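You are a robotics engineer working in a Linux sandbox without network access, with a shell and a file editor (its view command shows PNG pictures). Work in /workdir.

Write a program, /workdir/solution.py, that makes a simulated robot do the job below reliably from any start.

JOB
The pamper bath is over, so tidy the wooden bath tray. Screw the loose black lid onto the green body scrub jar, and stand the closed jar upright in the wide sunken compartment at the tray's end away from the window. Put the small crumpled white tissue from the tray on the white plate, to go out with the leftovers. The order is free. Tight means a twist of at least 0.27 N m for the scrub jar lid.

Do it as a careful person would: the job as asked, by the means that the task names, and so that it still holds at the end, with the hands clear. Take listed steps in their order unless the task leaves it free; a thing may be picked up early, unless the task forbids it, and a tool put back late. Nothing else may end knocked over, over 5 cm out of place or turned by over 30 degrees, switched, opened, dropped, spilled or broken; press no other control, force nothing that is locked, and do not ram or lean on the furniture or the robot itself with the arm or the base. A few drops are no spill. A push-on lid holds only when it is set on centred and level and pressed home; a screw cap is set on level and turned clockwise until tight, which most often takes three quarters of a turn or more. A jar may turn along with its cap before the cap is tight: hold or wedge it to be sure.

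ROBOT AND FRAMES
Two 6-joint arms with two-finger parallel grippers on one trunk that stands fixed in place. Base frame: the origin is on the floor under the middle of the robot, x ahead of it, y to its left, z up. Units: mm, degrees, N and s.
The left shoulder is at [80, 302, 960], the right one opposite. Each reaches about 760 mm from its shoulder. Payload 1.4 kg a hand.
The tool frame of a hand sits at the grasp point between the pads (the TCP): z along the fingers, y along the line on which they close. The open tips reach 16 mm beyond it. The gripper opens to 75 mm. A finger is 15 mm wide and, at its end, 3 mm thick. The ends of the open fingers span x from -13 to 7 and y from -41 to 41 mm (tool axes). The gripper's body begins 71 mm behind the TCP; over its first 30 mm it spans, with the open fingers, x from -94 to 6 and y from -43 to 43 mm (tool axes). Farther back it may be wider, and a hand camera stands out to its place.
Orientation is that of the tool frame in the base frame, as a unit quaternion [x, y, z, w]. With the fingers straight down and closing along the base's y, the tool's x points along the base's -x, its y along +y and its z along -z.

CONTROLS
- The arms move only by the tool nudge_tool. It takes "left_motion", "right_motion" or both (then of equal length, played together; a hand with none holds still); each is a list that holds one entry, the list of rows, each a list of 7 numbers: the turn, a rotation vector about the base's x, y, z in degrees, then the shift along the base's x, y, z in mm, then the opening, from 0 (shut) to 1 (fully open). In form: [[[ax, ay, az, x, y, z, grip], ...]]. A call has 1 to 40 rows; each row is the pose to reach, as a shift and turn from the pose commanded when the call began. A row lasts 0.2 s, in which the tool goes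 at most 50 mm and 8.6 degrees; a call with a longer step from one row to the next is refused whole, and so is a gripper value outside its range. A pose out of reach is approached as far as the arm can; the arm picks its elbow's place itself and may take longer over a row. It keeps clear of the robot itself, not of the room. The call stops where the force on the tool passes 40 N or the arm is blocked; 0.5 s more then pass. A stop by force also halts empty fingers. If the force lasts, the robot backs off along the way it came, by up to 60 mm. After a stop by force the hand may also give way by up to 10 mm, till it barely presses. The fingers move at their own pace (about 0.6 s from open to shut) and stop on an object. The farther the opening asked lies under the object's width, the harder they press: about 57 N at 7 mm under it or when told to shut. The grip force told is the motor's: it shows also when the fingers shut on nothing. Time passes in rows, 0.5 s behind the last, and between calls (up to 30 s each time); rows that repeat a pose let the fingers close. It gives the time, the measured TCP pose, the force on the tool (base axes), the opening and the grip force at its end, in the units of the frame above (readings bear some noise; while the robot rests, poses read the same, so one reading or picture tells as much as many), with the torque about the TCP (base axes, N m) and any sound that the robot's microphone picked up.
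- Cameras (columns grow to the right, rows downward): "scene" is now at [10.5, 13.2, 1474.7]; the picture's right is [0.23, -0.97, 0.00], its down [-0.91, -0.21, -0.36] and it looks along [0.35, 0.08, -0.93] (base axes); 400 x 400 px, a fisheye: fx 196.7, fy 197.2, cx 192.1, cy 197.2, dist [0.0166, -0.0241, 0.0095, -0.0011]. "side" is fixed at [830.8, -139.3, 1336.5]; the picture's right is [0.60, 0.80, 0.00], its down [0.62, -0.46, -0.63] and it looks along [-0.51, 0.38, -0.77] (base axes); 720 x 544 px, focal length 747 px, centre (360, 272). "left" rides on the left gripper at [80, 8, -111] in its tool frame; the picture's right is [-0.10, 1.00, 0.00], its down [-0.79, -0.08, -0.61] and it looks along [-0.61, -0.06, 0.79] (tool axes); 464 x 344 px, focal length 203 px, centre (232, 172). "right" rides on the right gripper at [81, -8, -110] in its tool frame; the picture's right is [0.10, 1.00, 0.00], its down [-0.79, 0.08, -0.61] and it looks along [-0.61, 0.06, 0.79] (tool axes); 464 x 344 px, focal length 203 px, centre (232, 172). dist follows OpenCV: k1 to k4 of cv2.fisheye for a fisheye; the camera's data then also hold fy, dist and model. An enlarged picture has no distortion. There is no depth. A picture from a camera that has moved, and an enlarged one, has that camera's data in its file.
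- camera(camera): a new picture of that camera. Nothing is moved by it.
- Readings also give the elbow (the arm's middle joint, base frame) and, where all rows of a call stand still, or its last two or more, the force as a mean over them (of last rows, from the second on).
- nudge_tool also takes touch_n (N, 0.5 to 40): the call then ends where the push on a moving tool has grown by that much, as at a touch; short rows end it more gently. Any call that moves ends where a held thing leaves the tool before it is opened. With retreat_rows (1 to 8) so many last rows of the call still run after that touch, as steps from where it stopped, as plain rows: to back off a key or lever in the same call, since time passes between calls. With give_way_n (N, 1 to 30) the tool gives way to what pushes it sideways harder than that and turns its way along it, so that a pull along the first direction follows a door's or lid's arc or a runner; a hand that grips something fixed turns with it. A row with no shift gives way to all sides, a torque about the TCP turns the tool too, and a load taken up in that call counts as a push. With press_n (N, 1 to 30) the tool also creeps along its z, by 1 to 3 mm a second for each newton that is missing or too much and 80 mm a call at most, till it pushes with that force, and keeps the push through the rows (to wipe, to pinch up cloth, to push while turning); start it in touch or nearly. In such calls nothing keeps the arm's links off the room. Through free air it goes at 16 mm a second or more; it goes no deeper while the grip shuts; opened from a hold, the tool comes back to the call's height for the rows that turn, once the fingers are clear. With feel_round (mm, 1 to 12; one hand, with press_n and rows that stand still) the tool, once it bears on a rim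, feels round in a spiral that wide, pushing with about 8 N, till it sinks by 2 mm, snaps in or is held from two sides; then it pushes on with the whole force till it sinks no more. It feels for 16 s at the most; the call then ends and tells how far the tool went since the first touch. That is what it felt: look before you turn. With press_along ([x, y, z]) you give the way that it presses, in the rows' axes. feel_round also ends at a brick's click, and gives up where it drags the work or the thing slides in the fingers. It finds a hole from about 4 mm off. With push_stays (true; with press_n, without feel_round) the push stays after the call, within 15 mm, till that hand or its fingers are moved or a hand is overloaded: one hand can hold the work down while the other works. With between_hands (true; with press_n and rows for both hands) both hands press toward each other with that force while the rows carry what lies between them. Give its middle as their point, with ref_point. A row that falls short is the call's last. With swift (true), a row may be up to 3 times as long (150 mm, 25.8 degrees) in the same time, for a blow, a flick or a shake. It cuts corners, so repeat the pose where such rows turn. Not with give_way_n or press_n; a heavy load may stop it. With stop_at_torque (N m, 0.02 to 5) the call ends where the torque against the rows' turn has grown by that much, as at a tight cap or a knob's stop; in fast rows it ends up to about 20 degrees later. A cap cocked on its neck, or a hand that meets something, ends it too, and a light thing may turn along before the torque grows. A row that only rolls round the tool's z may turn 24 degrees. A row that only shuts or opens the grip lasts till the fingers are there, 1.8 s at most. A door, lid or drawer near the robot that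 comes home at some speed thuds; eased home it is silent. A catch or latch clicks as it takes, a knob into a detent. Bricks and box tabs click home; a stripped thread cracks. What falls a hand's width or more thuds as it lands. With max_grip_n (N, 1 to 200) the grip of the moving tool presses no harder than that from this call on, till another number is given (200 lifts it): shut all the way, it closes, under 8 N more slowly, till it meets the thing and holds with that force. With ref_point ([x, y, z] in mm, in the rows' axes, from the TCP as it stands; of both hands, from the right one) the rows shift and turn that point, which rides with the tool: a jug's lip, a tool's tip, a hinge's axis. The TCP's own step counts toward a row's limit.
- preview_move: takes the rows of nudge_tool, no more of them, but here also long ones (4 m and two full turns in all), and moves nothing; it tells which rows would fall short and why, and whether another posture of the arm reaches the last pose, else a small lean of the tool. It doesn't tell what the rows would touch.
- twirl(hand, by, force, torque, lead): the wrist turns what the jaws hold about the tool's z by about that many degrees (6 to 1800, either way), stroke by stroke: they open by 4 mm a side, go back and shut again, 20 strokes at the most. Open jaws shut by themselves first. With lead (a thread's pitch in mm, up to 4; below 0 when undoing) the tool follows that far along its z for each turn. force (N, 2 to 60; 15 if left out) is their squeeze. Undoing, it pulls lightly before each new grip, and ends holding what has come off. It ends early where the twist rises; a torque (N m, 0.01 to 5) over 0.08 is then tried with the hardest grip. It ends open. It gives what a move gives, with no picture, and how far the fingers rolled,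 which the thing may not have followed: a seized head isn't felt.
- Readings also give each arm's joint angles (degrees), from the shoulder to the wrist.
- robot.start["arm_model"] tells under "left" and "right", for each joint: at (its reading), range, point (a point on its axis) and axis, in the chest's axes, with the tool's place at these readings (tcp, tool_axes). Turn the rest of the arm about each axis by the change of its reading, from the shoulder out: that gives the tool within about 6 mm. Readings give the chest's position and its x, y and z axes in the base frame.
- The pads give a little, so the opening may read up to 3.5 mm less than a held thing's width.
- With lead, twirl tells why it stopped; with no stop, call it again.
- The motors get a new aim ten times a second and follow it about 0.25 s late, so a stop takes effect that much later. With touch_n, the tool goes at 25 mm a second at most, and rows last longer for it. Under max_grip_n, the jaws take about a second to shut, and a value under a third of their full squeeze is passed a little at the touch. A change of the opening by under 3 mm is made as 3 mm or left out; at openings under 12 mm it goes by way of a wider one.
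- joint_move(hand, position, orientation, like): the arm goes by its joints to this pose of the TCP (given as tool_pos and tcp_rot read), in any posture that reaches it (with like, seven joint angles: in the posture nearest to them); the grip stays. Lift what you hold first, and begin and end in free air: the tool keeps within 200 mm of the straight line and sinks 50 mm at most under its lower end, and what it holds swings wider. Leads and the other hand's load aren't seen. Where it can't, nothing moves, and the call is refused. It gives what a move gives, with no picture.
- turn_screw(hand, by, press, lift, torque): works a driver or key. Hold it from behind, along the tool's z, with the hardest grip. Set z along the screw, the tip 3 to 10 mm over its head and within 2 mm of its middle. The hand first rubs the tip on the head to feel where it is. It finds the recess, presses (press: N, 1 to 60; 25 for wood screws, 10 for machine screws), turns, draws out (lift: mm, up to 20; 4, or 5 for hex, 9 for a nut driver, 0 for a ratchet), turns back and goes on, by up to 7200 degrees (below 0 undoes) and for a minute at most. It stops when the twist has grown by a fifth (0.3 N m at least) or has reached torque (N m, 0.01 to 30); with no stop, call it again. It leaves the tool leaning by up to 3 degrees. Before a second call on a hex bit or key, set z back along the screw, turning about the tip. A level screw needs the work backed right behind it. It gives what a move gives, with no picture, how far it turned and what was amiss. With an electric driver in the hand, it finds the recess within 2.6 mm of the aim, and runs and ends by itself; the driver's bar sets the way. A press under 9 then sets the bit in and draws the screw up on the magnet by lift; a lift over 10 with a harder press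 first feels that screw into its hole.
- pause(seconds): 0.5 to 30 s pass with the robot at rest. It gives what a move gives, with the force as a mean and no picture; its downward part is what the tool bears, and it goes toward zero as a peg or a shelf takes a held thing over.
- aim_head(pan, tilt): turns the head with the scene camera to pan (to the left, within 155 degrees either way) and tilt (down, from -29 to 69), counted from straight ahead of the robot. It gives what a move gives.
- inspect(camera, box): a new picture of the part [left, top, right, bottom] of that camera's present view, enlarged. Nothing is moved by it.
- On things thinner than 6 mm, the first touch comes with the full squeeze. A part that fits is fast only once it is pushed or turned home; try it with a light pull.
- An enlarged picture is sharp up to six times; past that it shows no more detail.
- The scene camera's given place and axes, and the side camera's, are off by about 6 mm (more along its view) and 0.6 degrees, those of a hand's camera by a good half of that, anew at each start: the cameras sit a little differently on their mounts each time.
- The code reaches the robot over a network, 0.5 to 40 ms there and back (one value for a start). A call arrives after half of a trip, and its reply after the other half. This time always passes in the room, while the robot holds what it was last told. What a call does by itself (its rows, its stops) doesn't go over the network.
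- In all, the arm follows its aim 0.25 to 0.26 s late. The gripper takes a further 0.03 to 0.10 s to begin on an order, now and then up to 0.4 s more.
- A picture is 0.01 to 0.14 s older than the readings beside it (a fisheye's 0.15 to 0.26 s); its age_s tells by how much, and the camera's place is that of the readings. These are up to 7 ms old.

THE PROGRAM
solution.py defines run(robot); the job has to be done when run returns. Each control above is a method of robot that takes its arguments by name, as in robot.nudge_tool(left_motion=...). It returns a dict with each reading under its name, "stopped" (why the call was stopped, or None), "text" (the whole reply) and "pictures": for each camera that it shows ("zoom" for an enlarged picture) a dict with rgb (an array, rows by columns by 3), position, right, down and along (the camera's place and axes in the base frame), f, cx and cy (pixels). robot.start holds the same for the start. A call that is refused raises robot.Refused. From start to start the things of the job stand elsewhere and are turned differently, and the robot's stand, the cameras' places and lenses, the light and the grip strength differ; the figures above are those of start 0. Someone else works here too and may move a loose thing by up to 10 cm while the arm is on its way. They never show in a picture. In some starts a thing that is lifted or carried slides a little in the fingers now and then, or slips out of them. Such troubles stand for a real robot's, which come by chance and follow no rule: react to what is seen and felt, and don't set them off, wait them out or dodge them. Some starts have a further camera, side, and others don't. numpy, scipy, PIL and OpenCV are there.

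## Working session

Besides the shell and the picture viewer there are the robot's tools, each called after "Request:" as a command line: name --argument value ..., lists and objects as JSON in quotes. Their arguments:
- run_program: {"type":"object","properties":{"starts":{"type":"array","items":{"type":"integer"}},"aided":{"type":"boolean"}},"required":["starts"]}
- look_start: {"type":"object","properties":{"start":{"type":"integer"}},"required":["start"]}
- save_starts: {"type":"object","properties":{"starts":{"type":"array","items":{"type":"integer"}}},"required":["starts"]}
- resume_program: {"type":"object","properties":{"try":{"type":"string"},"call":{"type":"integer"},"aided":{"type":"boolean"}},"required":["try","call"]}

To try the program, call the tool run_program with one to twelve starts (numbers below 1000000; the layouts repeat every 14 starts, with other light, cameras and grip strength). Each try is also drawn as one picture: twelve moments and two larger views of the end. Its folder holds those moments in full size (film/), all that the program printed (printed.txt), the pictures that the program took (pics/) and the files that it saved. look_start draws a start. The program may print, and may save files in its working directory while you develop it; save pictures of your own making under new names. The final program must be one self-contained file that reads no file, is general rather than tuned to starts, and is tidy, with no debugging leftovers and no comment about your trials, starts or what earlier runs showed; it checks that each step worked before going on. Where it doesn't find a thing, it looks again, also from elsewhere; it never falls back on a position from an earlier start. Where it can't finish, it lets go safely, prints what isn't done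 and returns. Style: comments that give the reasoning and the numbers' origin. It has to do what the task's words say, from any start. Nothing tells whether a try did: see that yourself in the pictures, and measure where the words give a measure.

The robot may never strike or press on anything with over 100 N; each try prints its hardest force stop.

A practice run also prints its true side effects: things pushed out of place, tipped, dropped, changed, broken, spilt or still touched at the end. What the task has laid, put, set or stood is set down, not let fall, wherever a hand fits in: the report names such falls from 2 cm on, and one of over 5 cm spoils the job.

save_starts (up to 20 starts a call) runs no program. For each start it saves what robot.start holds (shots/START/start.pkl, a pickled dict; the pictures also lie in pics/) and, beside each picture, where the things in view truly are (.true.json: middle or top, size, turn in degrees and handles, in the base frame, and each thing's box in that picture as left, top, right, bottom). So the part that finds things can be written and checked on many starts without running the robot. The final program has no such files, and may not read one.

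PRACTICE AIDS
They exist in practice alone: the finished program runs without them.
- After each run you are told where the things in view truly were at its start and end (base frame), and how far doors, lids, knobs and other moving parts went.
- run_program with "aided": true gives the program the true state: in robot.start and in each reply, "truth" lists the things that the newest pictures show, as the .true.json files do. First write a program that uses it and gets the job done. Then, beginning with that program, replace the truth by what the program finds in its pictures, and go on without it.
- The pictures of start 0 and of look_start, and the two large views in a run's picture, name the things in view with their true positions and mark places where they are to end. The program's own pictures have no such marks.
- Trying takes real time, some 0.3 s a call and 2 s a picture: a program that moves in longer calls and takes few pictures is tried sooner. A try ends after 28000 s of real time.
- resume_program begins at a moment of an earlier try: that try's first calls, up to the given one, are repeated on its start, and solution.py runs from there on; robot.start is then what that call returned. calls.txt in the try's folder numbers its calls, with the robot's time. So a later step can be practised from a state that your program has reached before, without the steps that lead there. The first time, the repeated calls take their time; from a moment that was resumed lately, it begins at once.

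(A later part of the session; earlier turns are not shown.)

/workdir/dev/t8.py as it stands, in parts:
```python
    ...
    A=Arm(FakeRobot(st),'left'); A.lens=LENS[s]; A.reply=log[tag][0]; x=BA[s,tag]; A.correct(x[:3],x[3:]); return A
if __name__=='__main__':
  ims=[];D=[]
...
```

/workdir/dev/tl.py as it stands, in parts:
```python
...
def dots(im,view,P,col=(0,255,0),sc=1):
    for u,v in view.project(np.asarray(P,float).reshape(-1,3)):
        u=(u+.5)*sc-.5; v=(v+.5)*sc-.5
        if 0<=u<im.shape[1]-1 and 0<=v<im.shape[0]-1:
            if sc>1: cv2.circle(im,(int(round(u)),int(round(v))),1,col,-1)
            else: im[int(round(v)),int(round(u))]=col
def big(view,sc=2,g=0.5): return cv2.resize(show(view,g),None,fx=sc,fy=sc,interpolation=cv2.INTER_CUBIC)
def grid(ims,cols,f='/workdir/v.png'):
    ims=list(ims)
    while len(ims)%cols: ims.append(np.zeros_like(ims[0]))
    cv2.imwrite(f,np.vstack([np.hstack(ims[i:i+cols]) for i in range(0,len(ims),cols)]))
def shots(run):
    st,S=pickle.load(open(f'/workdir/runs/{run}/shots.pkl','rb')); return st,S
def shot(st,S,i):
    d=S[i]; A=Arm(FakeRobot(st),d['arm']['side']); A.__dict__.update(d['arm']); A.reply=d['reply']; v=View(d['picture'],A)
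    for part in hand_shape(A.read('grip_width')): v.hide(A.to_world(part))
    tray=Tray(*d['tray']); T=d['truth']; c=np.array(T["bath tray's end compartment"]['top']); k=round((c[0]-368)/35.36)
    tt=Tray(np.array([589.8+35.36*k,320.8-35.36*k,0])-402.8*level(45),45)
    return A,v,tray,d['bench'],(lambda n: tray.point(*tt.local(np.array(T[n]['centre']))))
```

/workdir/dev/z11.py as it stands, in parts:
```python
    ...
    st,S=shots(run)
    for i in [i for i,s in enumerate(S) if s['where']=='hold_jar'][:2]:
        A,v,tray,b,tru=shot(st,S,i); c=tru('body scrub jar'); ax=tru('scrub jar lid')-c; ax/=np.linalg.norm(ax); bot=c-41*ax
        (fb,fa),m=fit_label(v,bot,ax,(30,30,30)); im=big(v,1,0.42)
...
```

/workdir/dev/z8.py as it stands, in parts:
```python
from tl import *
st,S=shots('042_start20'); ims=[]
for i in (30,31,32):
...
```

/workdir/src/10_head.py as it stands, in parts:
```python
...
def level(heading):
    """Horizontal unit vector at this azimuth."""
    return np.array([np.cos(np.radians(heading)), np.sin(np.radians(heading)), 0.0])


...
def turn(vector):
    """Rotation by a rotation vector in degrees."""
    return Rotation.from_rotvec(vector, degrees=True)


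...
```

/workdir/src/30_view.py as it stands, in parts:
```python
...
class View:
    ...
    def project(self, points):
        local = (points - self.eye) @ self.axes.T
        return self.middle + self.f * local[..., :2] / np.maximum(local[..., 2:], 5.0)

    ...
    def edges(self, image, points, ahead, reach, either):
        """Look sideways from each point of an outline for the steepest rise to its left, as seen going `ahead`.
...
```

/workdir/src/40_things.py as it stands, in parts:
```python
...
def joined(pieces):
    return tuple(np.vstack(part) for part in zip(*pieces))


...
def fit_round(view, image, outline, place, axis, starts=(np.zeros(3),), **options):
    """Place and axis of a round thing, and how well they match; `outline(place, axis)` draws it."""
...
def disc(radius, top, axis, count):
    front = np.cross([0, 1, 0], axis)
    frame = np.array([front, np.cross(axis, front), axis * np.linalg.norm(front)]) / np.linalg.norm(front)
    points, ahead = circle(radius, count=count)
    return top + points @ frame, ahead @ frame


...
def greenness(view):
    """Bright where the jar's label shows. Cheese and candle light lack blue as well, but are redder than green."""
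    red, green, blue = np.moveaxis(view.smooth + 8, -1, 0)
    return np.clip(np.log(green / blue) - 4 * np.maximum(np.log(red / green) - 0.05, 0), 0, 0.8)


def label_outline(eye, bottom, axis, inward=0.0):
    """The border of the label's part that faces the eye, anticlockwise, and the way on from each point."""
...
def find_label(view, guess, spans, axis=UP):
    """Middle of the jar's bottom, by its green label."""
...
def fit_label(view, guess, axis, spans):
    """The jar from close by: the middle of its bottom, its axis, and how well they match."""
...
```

View /workdir/v.png

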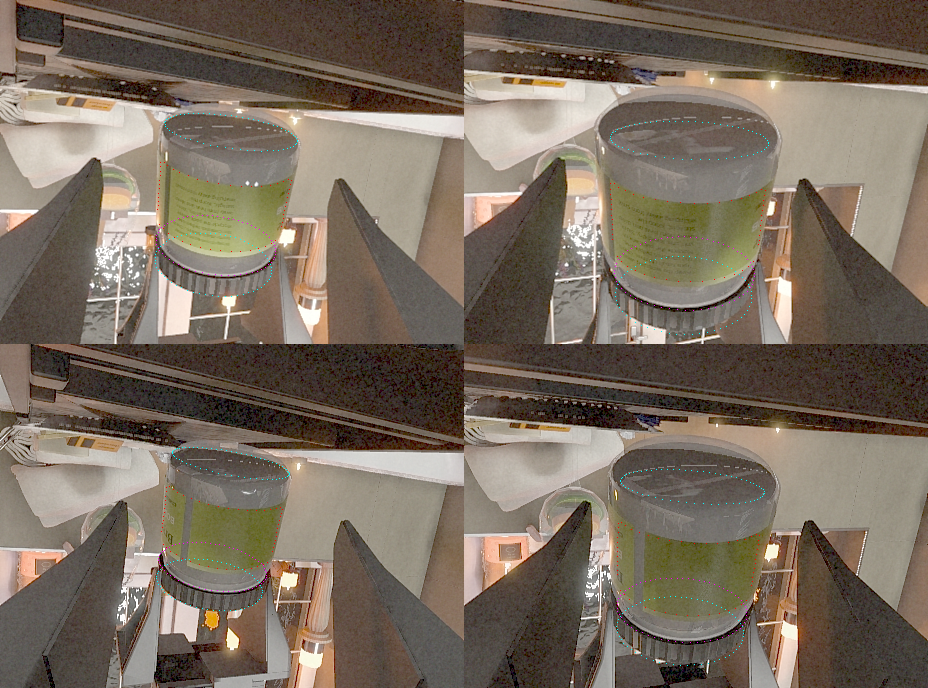

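```bash
cd /workdir/dev; cat > z12.py <<'EOF'
from tl import *
ims=[]
for run in sys.argv[1:]:
    st,S=shots(run)
    for i in [i for i,s in enumerate(S) if s['where']=='hold_jar'][:2]:
        A,v,tray,b,tru=shot(st,S,i); c=tru('body scrub jar'); ax=tru('scrub jar lid')-c; ax/=np.linalg.norm(ax); bot=c-41*ax
        (fb,fa),m=fit_label(v,bot,ax,(30,30,30)); im=big(v,3,0.42)
        g=cv2.resize((greenness(v)*300).astype(np.uint8),None,fx=3,fy=3)[...,None].repeat(3,2).copy()
        for I in (im,g): dots(I,v,fb+label_outline(v.eye,fb,fa)[0],(0,0,255),3)
        ims+= [im[240:1020,380:1060],g[240:1020,380:1060]]
grid([cv2.resize(i,None,fx=.6,fy=.6,interpolation=cv2.INTER_AREA) for i in ims],4)
EOF
python3 z12.py 042_start{20,13}
```

```text
(no output)
```

View /workdir/v.png

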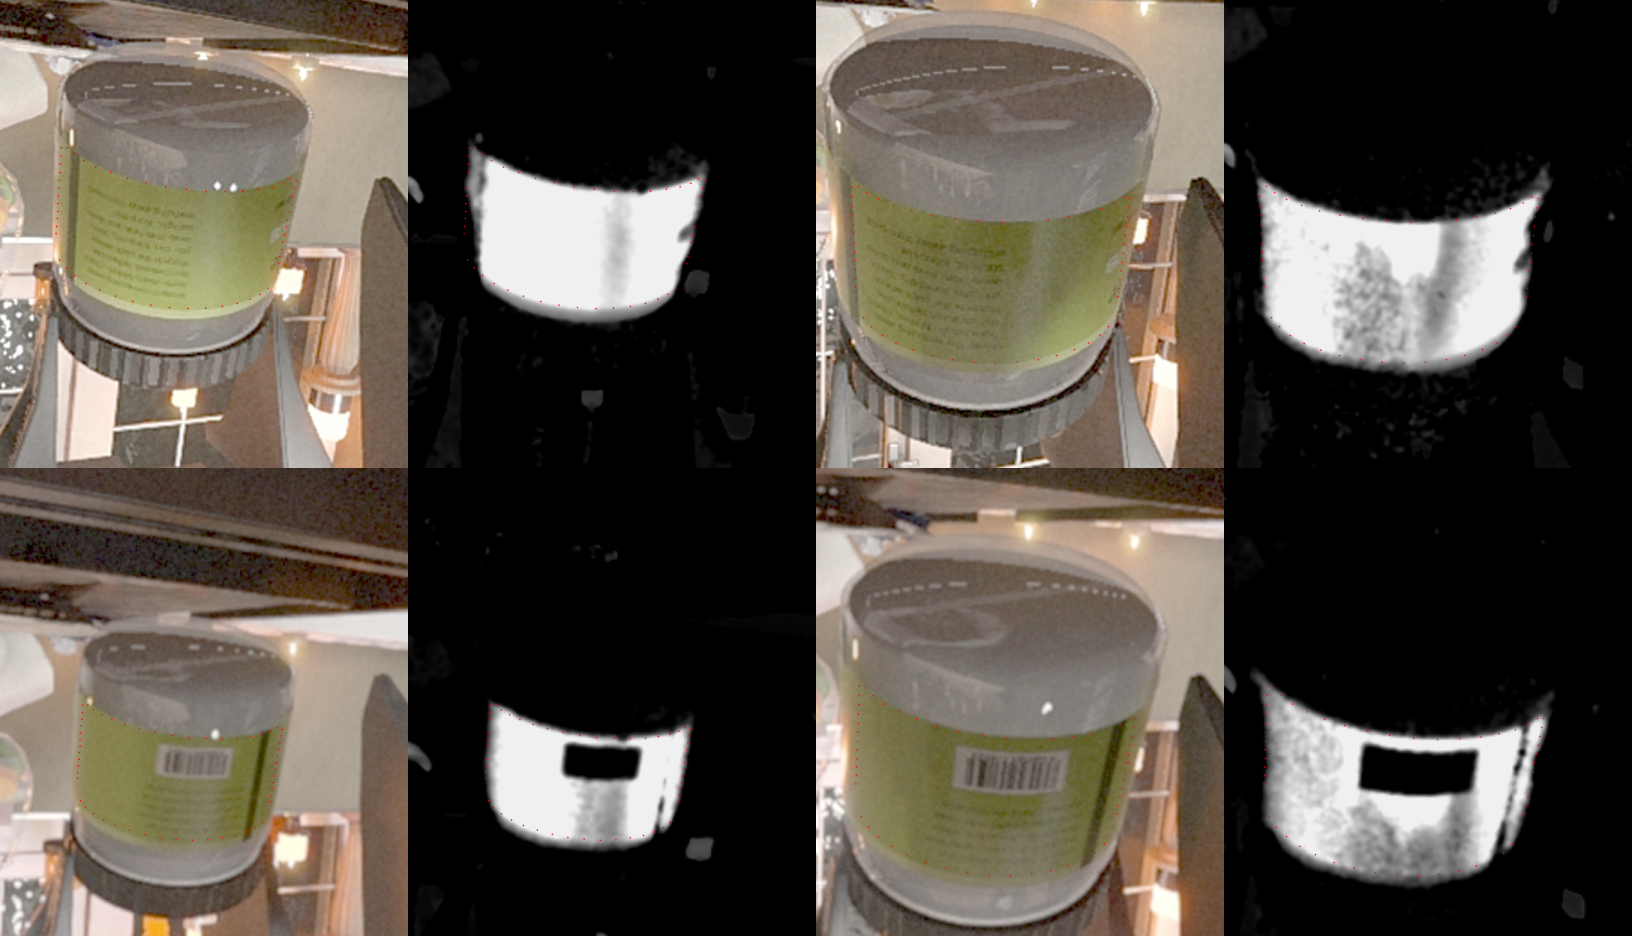

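```bash
cd /workdir/dev; cat > z13.py <<'EOF'
from tl import *
from multiprocessing import Pool
def side_outline(eye,bottom,axis,G):
    rb,hb,hl,hlid,ht=G
    front=eye-bottom-axis*((eye-bottom)@axis); limit=np.arccos(JAR_RADIUS/np.linalg.norm(front)); front/=np.linalg.norm(front)
    a=np.linspace(-limit,limit,20)[:,None]; sp=np.cos(a)*front+np.sin(a)*np.cross(axis,front)
    arc,on=JAR_RADIUS*sp[2:-2],np.cross(axis,sp[2:-2]); hs,up=np.linspace(22,52,12)[:,None]*axis,np.tile(axis,(12,1))
    d,da=disc(rb,hb*axis,axis,40)
    P,Ah=joined([(arc+hl*axis,on),(JAR_RADIUS*sp[-1]+hs,up),(JAR_RADIUS*sp[0]+hs,-up),(d,-da),(arc+hlid*axis,on)])
    return bottom+P,Ah
def fit_side(view,bot,ax,G,span):
    E=8*greenness(view)-view.blue
    rough=find_label(view,bot,(span,)*3,ax)[0]+40*ax
    (mid,a),m=fit_round(view,E,lambda mid,t: side_outline(view.eye,mid-40*t,t,G),rough,ax,faint=0.2,rivals=3)
    return mid-40*a,a,m,E
def load(run):
    st,S=shots(run); out=[]
    for i in [i for i,s in enumerate(S) if s['where']=='hold_jar'][:2]:
        A,v,tray,b,tru=shot(st,S,i); c=tru('body scrub jar'); ax=tru('scrub jar lid')-c; ax/=np.linalg.norm(ax); out.append((A,v,tray,c-41*ax,ax))
    return out
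def one(args):
    run,G=args; R=[]
    for A,v,tray,bot,ax in load(run):
        fb,fa,m,E=fit_side(v,bot,ax,G,30); P,Ah=side_outline(v.eye,fb,fa,G); f,l,s=v.edges(E,P,Ah,5,False); r=((f-v.project(P))*l).sum(1)*np.linalg.norm(P-v.eye,axis=1)/v.f
        sw=np.degrees(np.cross(fa,ax)); total=(turn(sw)*A.skew).as_rotvec(degrees=True)
        R.append(np.r_[total@level(158),total@level(68),m*100,[np.nanmedian(r[s_]) for s_ in (slice(0,16),slice(16,40),slice(40,80),slice(80,96))],tray.axes@(fb-bot)])
    return R
if __name__=='__main__':
    runs=[f'042_start{s}' for s in (10,12,13,14,15,16,17,18,19,20,21)]
    for G in eval(sys.argv[1]):
        with Pool(4) as p: R=np.array(p.map(one,[(r,G) for r in runs]))
        print(G,'pitch roll match | label sides bottom lid | dev'); print(np.median(R,0)); print(R.std(0))
    if len(sys.argv)>2:
        print(R.reshape(len(R),-1)[:,[0,10,1,11,2,12]]); ims=[]
        for run in ('042_start20','042_start13'):
            for A,v,tray,bot,ax in load(run):
                fb,fa,m,E=fit_side(v,bot,ax,G,30); im=big(v,3,0.42); dots(im,v,side_outline(v.eye,fb,fa,G)[0],(0,0,255),3); ims.append(im[240:1020,380:1060])
        grid(ims,2)
EOF
nproc; OMP_NUM_THREADS=1 python3 z13.py "[(34,3,18,72,0),(35,2,18,72,0)]" 1
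```

```text
2
(34, 3, 18, 72, 0) pitch roll match | label sides bottom lid | dev
[[ 5.1 -0.3 58.3 -0.   0.1  0.1 -0.  -8.   9.7  8.8]
 [ 5.7 -1.  45.8  0.   0.  -0.4 -0.  -1.5  1.6  5.2]]
[[1.5 1.6 3.9 0.1 0.1 0.3 0.4 6.4 8.1 7.7]
 [2.3 1.9 3.5 0.  0.2 0.4 0.4 2.5 5.5 3.3]]
(35, 2, 18, 72, 0) pitch roll match | label sides bottom lid | dev
[[ 5.9 -0.8 61.5 -0.1  0.   0.2 -0.3 -8.2 12.   9.7]
 [ 5.9 -1.2 47.9  0.  -0.  -0.4 -0.1 -0.9  3.2  5. ]]
[[1.3 1.7 4.6 0.2 0.1 0.3 0.5 6.3 8.3 7.7]
 [1.6 2.  2.8 0.1 0.2 0.3 0.4 1.8 4.6 2.7]]
[[ 5.6  7.  -1.5  1.  51.  42.7]
 [ 5.   5.2 -1.3 -1.9 56.2 43.8]
 [ 8.6  9.7  0.  -1.2 61.5 50. ]
 [ 6.7  4.5 -0.8 -1.4 68.8 44.8]
 [ 8.4  7.7  2.4  1.9 66.7 45.8]
 [ 7.1  7.   1.3  1.1 58.3 47.9]
 [ 5.9  5.9 -1.  -2.2 60.4 50. ]
 [ 4.8  5.7 -2.5 -3.3 63.5 49. ]
 [ 6.3  6.4  1.6  1.8 61.5 52.1]
 [ 4.7  5.2 -3.1 -3.7 60.4 47.9]
 [ 5.2  3.4  0.8  0.8 62.5 44.8]]
```

View /workdir/v.png

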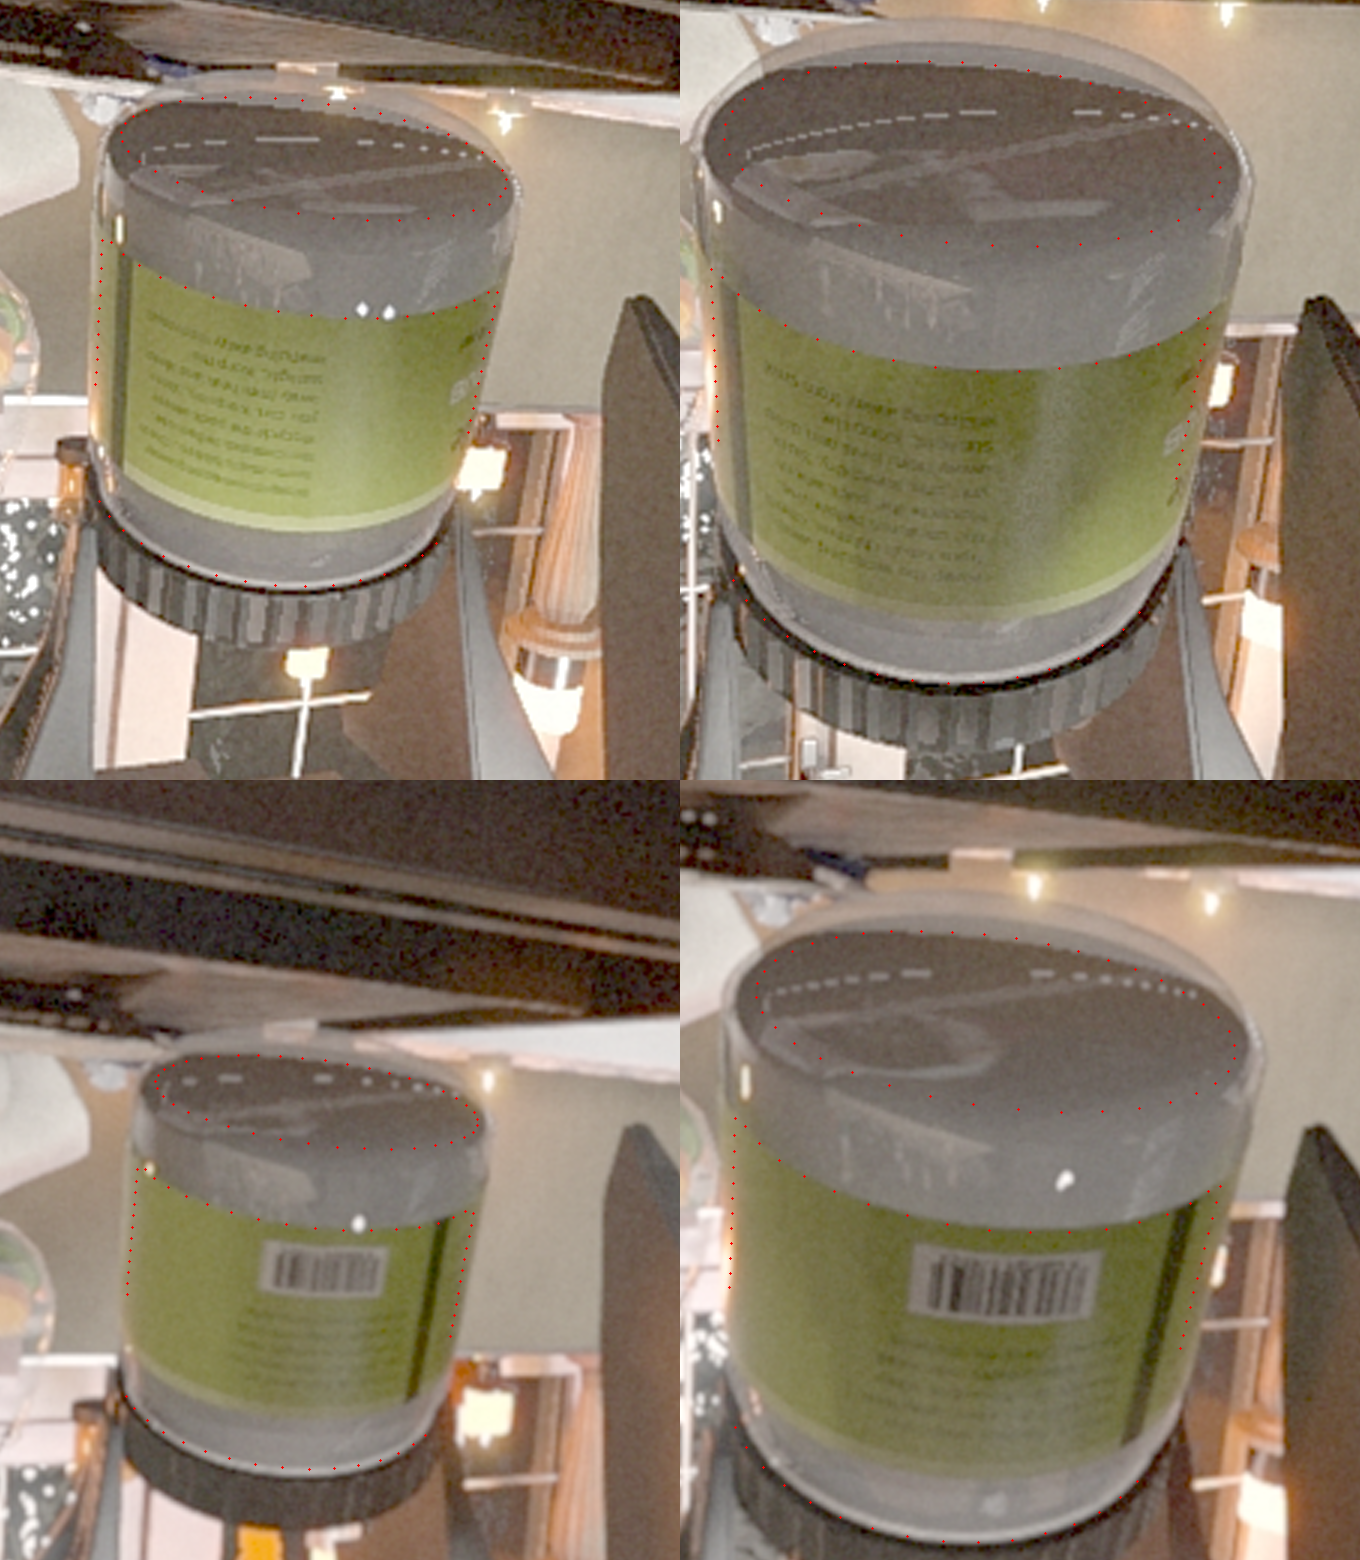

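```bash
cd /workdir && ls && wc -l src/*
```

```text
__pycache__
build
dev
m_scene.png
mk
mont.py
pics
runs
shots
solution.py
src
start0
tools_truth.py
v.png
v2.png
   46 src/10_head.py
  266 src/20_arm.py
  140 src/30_view.py
  317 src/40_things.py
  203 src/50_bench.py
  411 src/60_jar.py
  116 src/70_tissue.py
   48 src/80_run.py
 1547 total
```

```bash
cd /workdir && cat src/10_head* src/20_arm*
```

```text
"""Tidy the bath tray: close the scrub jar, stand it in the end compartment, put the tissue on the plate."""
import functools

import cv2
import numpy as np
from scipy.optimize import least_squares
from scipy.spatial.transform import Rotation

UP = np.array([0.0, 0.0, 1.0])


class Trouble(Exception):
    """A step did not work out."""


def level(heading):
    """Horizontal unit vector at this azimuth."""
    return np.array([np.cos(np.radians(heading)), np.sin(np.radians(heading)), 0.0])


def azimuth(vector):
    return np.degrees(np.arctan2(vector[1], vector[0]))


def turn(vector):
    """Rotation by a rotation vector in degrees."""
    return Rotation.from_rotvec(vector, degrees=True)


def tilting(axis, onto):
    """The least rotation that takes one direction onto another."""
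    return Rotation.align_vectors([onto], [axis])[0]


def angle(axis, other=UP):
    return np.degrees(np.arccos(np.clip(axis @ other, -1, 1)))


def attitude(heading, lean):
    """Tool orientation with its camera facing `heading` and the fingers swung `lean` from straight down that way."""
    return turn(heading * UP) * turn([0, 180 - lean, 0])


def at_height(point, z):
    return np.array([point[0], point[1], z], float)


# ---------------------------------------------------------------- arms

JOINTS = [0, 1, 3, 4, 5, 6]                       # the model's third joint is fixed
STIFFNESS = np.radians([80, 80, 80, 10, 10, 10])  # N m per degree that a joint lies off its command
PLAY = np.array([0.18, 0.75, 0.27, 0.25, 0.3, 0.3])  # degrees by which friction makes a moving joint trail
WRIST_TO_TCP = np.array([45.0, 0.0, 200.0])       # in tool axes; an error of angle swings the TCP on this lever


class Chain:
    """Kinematics of one arm, from the robot's own model."""

    def __init__(self, model, chest):
        self.at = np.array(model["at"])[JOINTS]
        self.limits = np.array(model["range"])[JOINTS]
        self.points = np.array(model["point"])[JOINTS] + chest
        axes = np.array(model["axis"])[JOINTS]
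        self.axes = axes / np.linalg.norm(axes, axis=1)[:, None]
        self.tcp = np.array(model["tcp"]) + chest
        self.tool = Rotation.from_matrix(np.array(model["tool_axes"]).T)

    def forward(self, joints):
        """Tool position, orientation and Jacobian (per radian, in metres)."""
        rot, shift, points, axes = np.eye(3), np.zeros(3), [], []
        for point, axis, change in zip(self.points, self.axes, np.radians(joints - self.at)):
            points.append(rot @ point + shift)
            axes.append(rot @ axis)
            step = cv2.Rodrigues(axis * change)[0]
            shift = shift + rot @ (point - step @ point)
            rot = rot @ step
        tcp = rot @ self.tcp + shift
        jacobian = np.hstack([np.cross(axes, tcp - np.array(points)) / 1000, axes]).T
        return tcp, Rotation.from_matrix(rot) * self.tool, jacobian

    def inverse(self, position, orientation, near):
        """The joints closest to `near` that reach the pose, or None."""
        joints = np.array(near, float)
        for _ in range(50):
            tcp, rot, jacobian = self.forward(joints)
            error = np.r_[(position - tcp) / 1000, (orientation * rot.inv()).as_rotvec()]
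            if np.linalg.norm(error) < 1e-5:
                return joints
            step = np.linalg.solve(jacobian.T @ jacobian + 1e-6 * np.eye(6), jacobian.T @ error)
            joints += np.clip(np.degrees(step), -12, 12)
        return None

    def margin(self, joints):
        """Degrees left to the nearest joint limit."""
        if joints is None:
            return -np.inf
        return min((joints - self.limits[:, 0]).min(), (self.limits[:, 1] - joints).min())

    def comfort(self, joints):
        """The same for planning: with a nearly straight elbow the readings stray by centimetres, so that is a limit too."""
        return -np.inf if joints is None else min(self.margin(joints), joints[2] - 38)

    def clip(self, joints, spare):
        return np.clip(joints, self.limits[:, 0] + spare, self.limits[:, 1] - spare)

    def rows(self, start, path):
        """The path with joints put in between wherever a step is more than a row's 50 mm or 8.6 degrees."""
        rows = []
        for first, last in zip([start] + path, path):
            (here, frame, _), (there, goal, _) = self.forward(first), self.forward(last)
            share = max(np.linalg.norm(there - here) / 45, np.degrees((goal * frame.inv()).magnitude()) / 8.2)
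            rows += list(np.linspace(first, last, 2 + int(share))[1:])
        return rows


def eased(steps):
    """Fractions of a way, at most 1 / steps apart, that start and end softly: the arm overshoots a sudden stop."""
    count = int(np.ceil(steps)) + 3
    speed = np.minimum(1, np.minimum(np.arange(count) + 0.5, count - np.arange(count) - 0.5) / 3)
    return np.cumsum(speed) / speed.sum()


class Arm:
    """One arm, steered in true coordinates.

    Its readings are off by some millimetres and degrees, which the hand's camera measures (`skew`, `offset`).
    Its joints trail their command by friction and load, so the command is led by just that much.
    """

    def __init__(self, robot, side):
        self.robot, self.side, self.reply = robot, side, robot.start
        self.other = None             # the second arm
        self.chain = Chain(robot.start["arm_model"][side], np.array(robot.start["chest position"]))
        self.skew, self.offset = Rotation.identity(), np.zeros(3)
        self.lens = self.to_tool(robot.start["pictures"][side]["position"])
        self.calibrated = False
        self.opening = 1.0
        self.grip = None              # width of what the fingers hold
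        self.command = self.joints()
        self.bias = np.zeros(6)       # steady lag of the joints
        self.load = 0.0               # weight that the hand carries
        self.push = np.zeros(3)       # force that the tool is made to exert

    def read(self, name):
        return np.array(self.reply[f"{self.side}_{name}"])

    @property
    def position(self):
        return self.read("tool_pos") + self.misreading(self.orientation)

    @property
    def orientation(self):
        return self.skew * Rotation.from_quat(self.read("tcp_rot"))

    @property
    def heading(self):
        return azimuth(self.orientation.apply([0, 1, 0])) - 90

    def misreading(self, orientation):
        return self.offset + orientation.apply(WRIST_TO_TCP) - (self.skew.inv() * orientation).apply(WRIST_TO_TCP)

    def correct(self, rotation, shift):
        """Take note that the tool is truly turned and shifted by this much more than was thought."""
        position = self.position + shift
        self.skew = turn(rotation) * self.skew
        self.offset = self.offset + position - self.position

    def to_world(self, point):
        return self.position + self.orientation.apply(point)

    def to_tool(self, point):
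        return self.orientation.inv().apply(point - self.position)

    def joints(self):
        # The pose is read more finely than the joint angles are.
        angles = self.read("joint angles")[JOINTS]
        exact = self.chain.inverse(self.read("tool_pos"), Rotation.from_quat(self.read("tcp_rot")), angles)
        return angles if exact is None else exact

    def solve(self, position, orientation, near=None):
        near = self.joints() if near is None else near
        return self.chain.inverse(position - self.misreading(orientation), self.skew.inv() * orientation, near)

    def bend(self, joints, force):
        """Degrees by which the joints give way when the tool exerts this force."""
        return self.chain.forward(joints)[2][:3].T @ force / STIFFNESS

    def send(self, commands, **options):
        """Play joint commands as rows, which count from the last command."""
        commands = self.chain.rows(self.command, commands)
        for first in range(0, len(commands), 40):
            origin, frame, _ = self.chain.forward(self.command)
            rows = []
            for self.command in commands[first:first + 40]:
                position, orientation, _ = self.chain.forward(self.command)
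                rotation = (orientation * frame.inv()).as_rotvec(degrees=True)
                rows.append([float(x) for x in (*rotation, *(position - origin), self.opening)])
            self.reply = self.other.reply = self.robot.nudge_tool(**{f"{self.side}_motion": [rows]}, **options)
            lost = self.grip and self.read("grip_width") < 0.5 * self.grip
            if lost:
                self.grip, self.load = None, 0.0
            if self.reply["stopped"]:
                for arm in (self, self.other):   # a stop makes the measured pose the command, for both arms
                    arm.command, arm.push = arm.joints(), np.zeros(3)
                raise Trouble(self.reply["stopped"])
            if lost:
                raise Trouble(f"the {self.side} hand has lost what it held")

    def track(self, path, push=0.0, touching=False):
        """Pass through the joint positions, one a row, while the downward push fades over to `push` newtons."""
        joints = self.joints()
        lag = self.command - joints - self.bias - self.bend(joints, self.push)
        play = np.clip(lag, -PLAY, PLAY)
        excess, commands, travel = lag - play, [], np.zeros(6)
        for i, ahead in enumerate(path):
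            step, joints = ahead - joints, ahead
            # The lead swings over quickly when a joint reverses; `travel` is its way since then.
            play = np.clip(play + 8 * step, -PLAY, PLAY)
            travel = np.where(step * travel < 0, 0, travel) + step
            share = min(1.0, (i + 1) / min(len(path), 5))
            force = self.push + ((self.load - push) * UP - self.push) * share
            lead = self.bias + play + excess * (1 - share) + self.bend(joints, force)
            commands.append(self.chain.clip(joints + lead, 0.3))
        self.push = (self.load - push) * UP
        self.send(commands + commands[-1:])
        if not push and not touching:
            # Only joints that were really sliding tell their steady lag; the others may just be stuck.
            bias = self.bias + (joints - self.joints()) * np.where(np.abs(travel) > 0.3, 0.6, 0.3)
            self.bias = np.clip(bias, -2.5, 2.5)
            self.command = self.command - (bias - self.bias)   # no joint lags by more, so the command was misjudged

    def follow(self, poses, slack=1.0, **options):
        """The same for poses; a joint that should pass its limit by up to `slack` degrees just stays there."""
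        path = [self.joints()]
        for position, orientation in poses:
            path.append(self.solve(position, orientation, path[-1]))
            if self.chain.margin(path[-1]) < -slack or np.abs(path[-1] - path[-2]).max() > 25:
                raise Trouble(f"the {self.side} arm does not reach {position.round()}")
        self.track([self.chain.clip(joints, 1.0) for joints in path[1:]], **options)

    def glide(self, position, orientation):
        """Go to a pose with all joints turning evenly, on a curve that bends no joint further than its ends do."""
        start, end = self.joints(), self.solve(position, orientation, self.chain.at)
        if self.chain.margin(end) < 0:
            raise Trouble(f"the {self.side} arm does not reach {position.round()}")
        self.track([start + share * (end - start) for share in eased(np.abs(end - start).max() / 8)])

    def go(self, position, orientation=None, speed=30.0, **options):
        """Go straight to a pose, at up to `speed` mm a row."""
        start, frame = self.position, self.orientation
        way = np.asarray(position) - start
        swing = np.zeros(3) if orientation is None else (orientation * frame.inv()).as_rotvec(degrees=True)
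        steps = max(np.linalg.norm(way) / speed, np.linalg.norm(swing) / 6.5)
        self.follow([(start + way * s, turn(swing * s) * frame) for s in eased(steps)], **options)

    def sweep(self, pivot, axis, degrees, pace=6.0, **options):
        """Turn the tool about the axis through `pivot`, by `pace` degrees a row."""
        arm, frame = self.position - pivot, self.orientation
        swings = [turn(degrees * share * axis) for share in eased(abs(degrees) / pace)]
        self.follow([(pivot + swing.apply(arm), swing * frame) for swing in swings], **options)

    def sweep_room(self, pivot, axis, way):
        """How far the joints let the tool turn about that axis; `way` is 1 for anticlockwise, -1 for clockwise."""
        joints, arm, frame = self.joints(), self.position - pivot, self.orientation
        for degrees in range(0, 360, 3):
            swing = turn(way * (degrees + 3) * axis)
            joints = self.solve(pivot + swing.apply(arm), swing * frame, joints)
            if self.chain.comfort(joints) < 2.5:
                break
        return degrees

    def twist(self, pivot, axis):
        """Torque on the tool about the axis through `pivot`."""
        return (self.read("ft_torque") + np.cross(self.position - pivot, self.read("ft_force")) / 1000) @ axis

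    def settle(self, position, orientation=None, within=1.5, speed=8.0, tries=4):
        """Go to a pose in free air and correct until the reading agrees; returns what error is left."""
        orientation = self.orientation if orientation is None else orientation
        for _ in range(tries):
            self.go(position, orientation, speed)
            if np.linalg.norm(self.position - position) < within:
                break
        return np.linalg.norm(self.position - position)

    def grasp(self, least, most, thing, force=200):
        """Shut the fingers, which must stop at a width that fits the thing."""
        self.opening = 0.0
        self.send([self.command] * 2, max_grip_n=force)
        if not least < self.read("grip_width") < most:
            raise Trouble(f"the {self.side} hand missed the {thing}")
        self.grip = self.read("grip_width")

    def open(self, width=75.0):
        self.opening, self.grip = min(width / 75, 1.0), None
        self.send([self.command] * 2)

    def release(self, width=75.0):
        """Open the hand without its jumping up as the weight leaves it."""
        self.load = 0.0
        self.go(self.position, touching=True)
        self.open(width)

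    def set_down(self):
        """Lower what the hand holds in short steps until something bears it; the soft arm then pushes with some 4 N."""
        for _ in range(15):
            height = self.position[2]
            self.go(self.position - 8 * UP, speed=4, touching=True)
            if height - self.position[2] < 3:
                break

    def back_off(self, distance):
        self.go(self.to_world([0, 0, -distance]), speed=6, slack=20)
```

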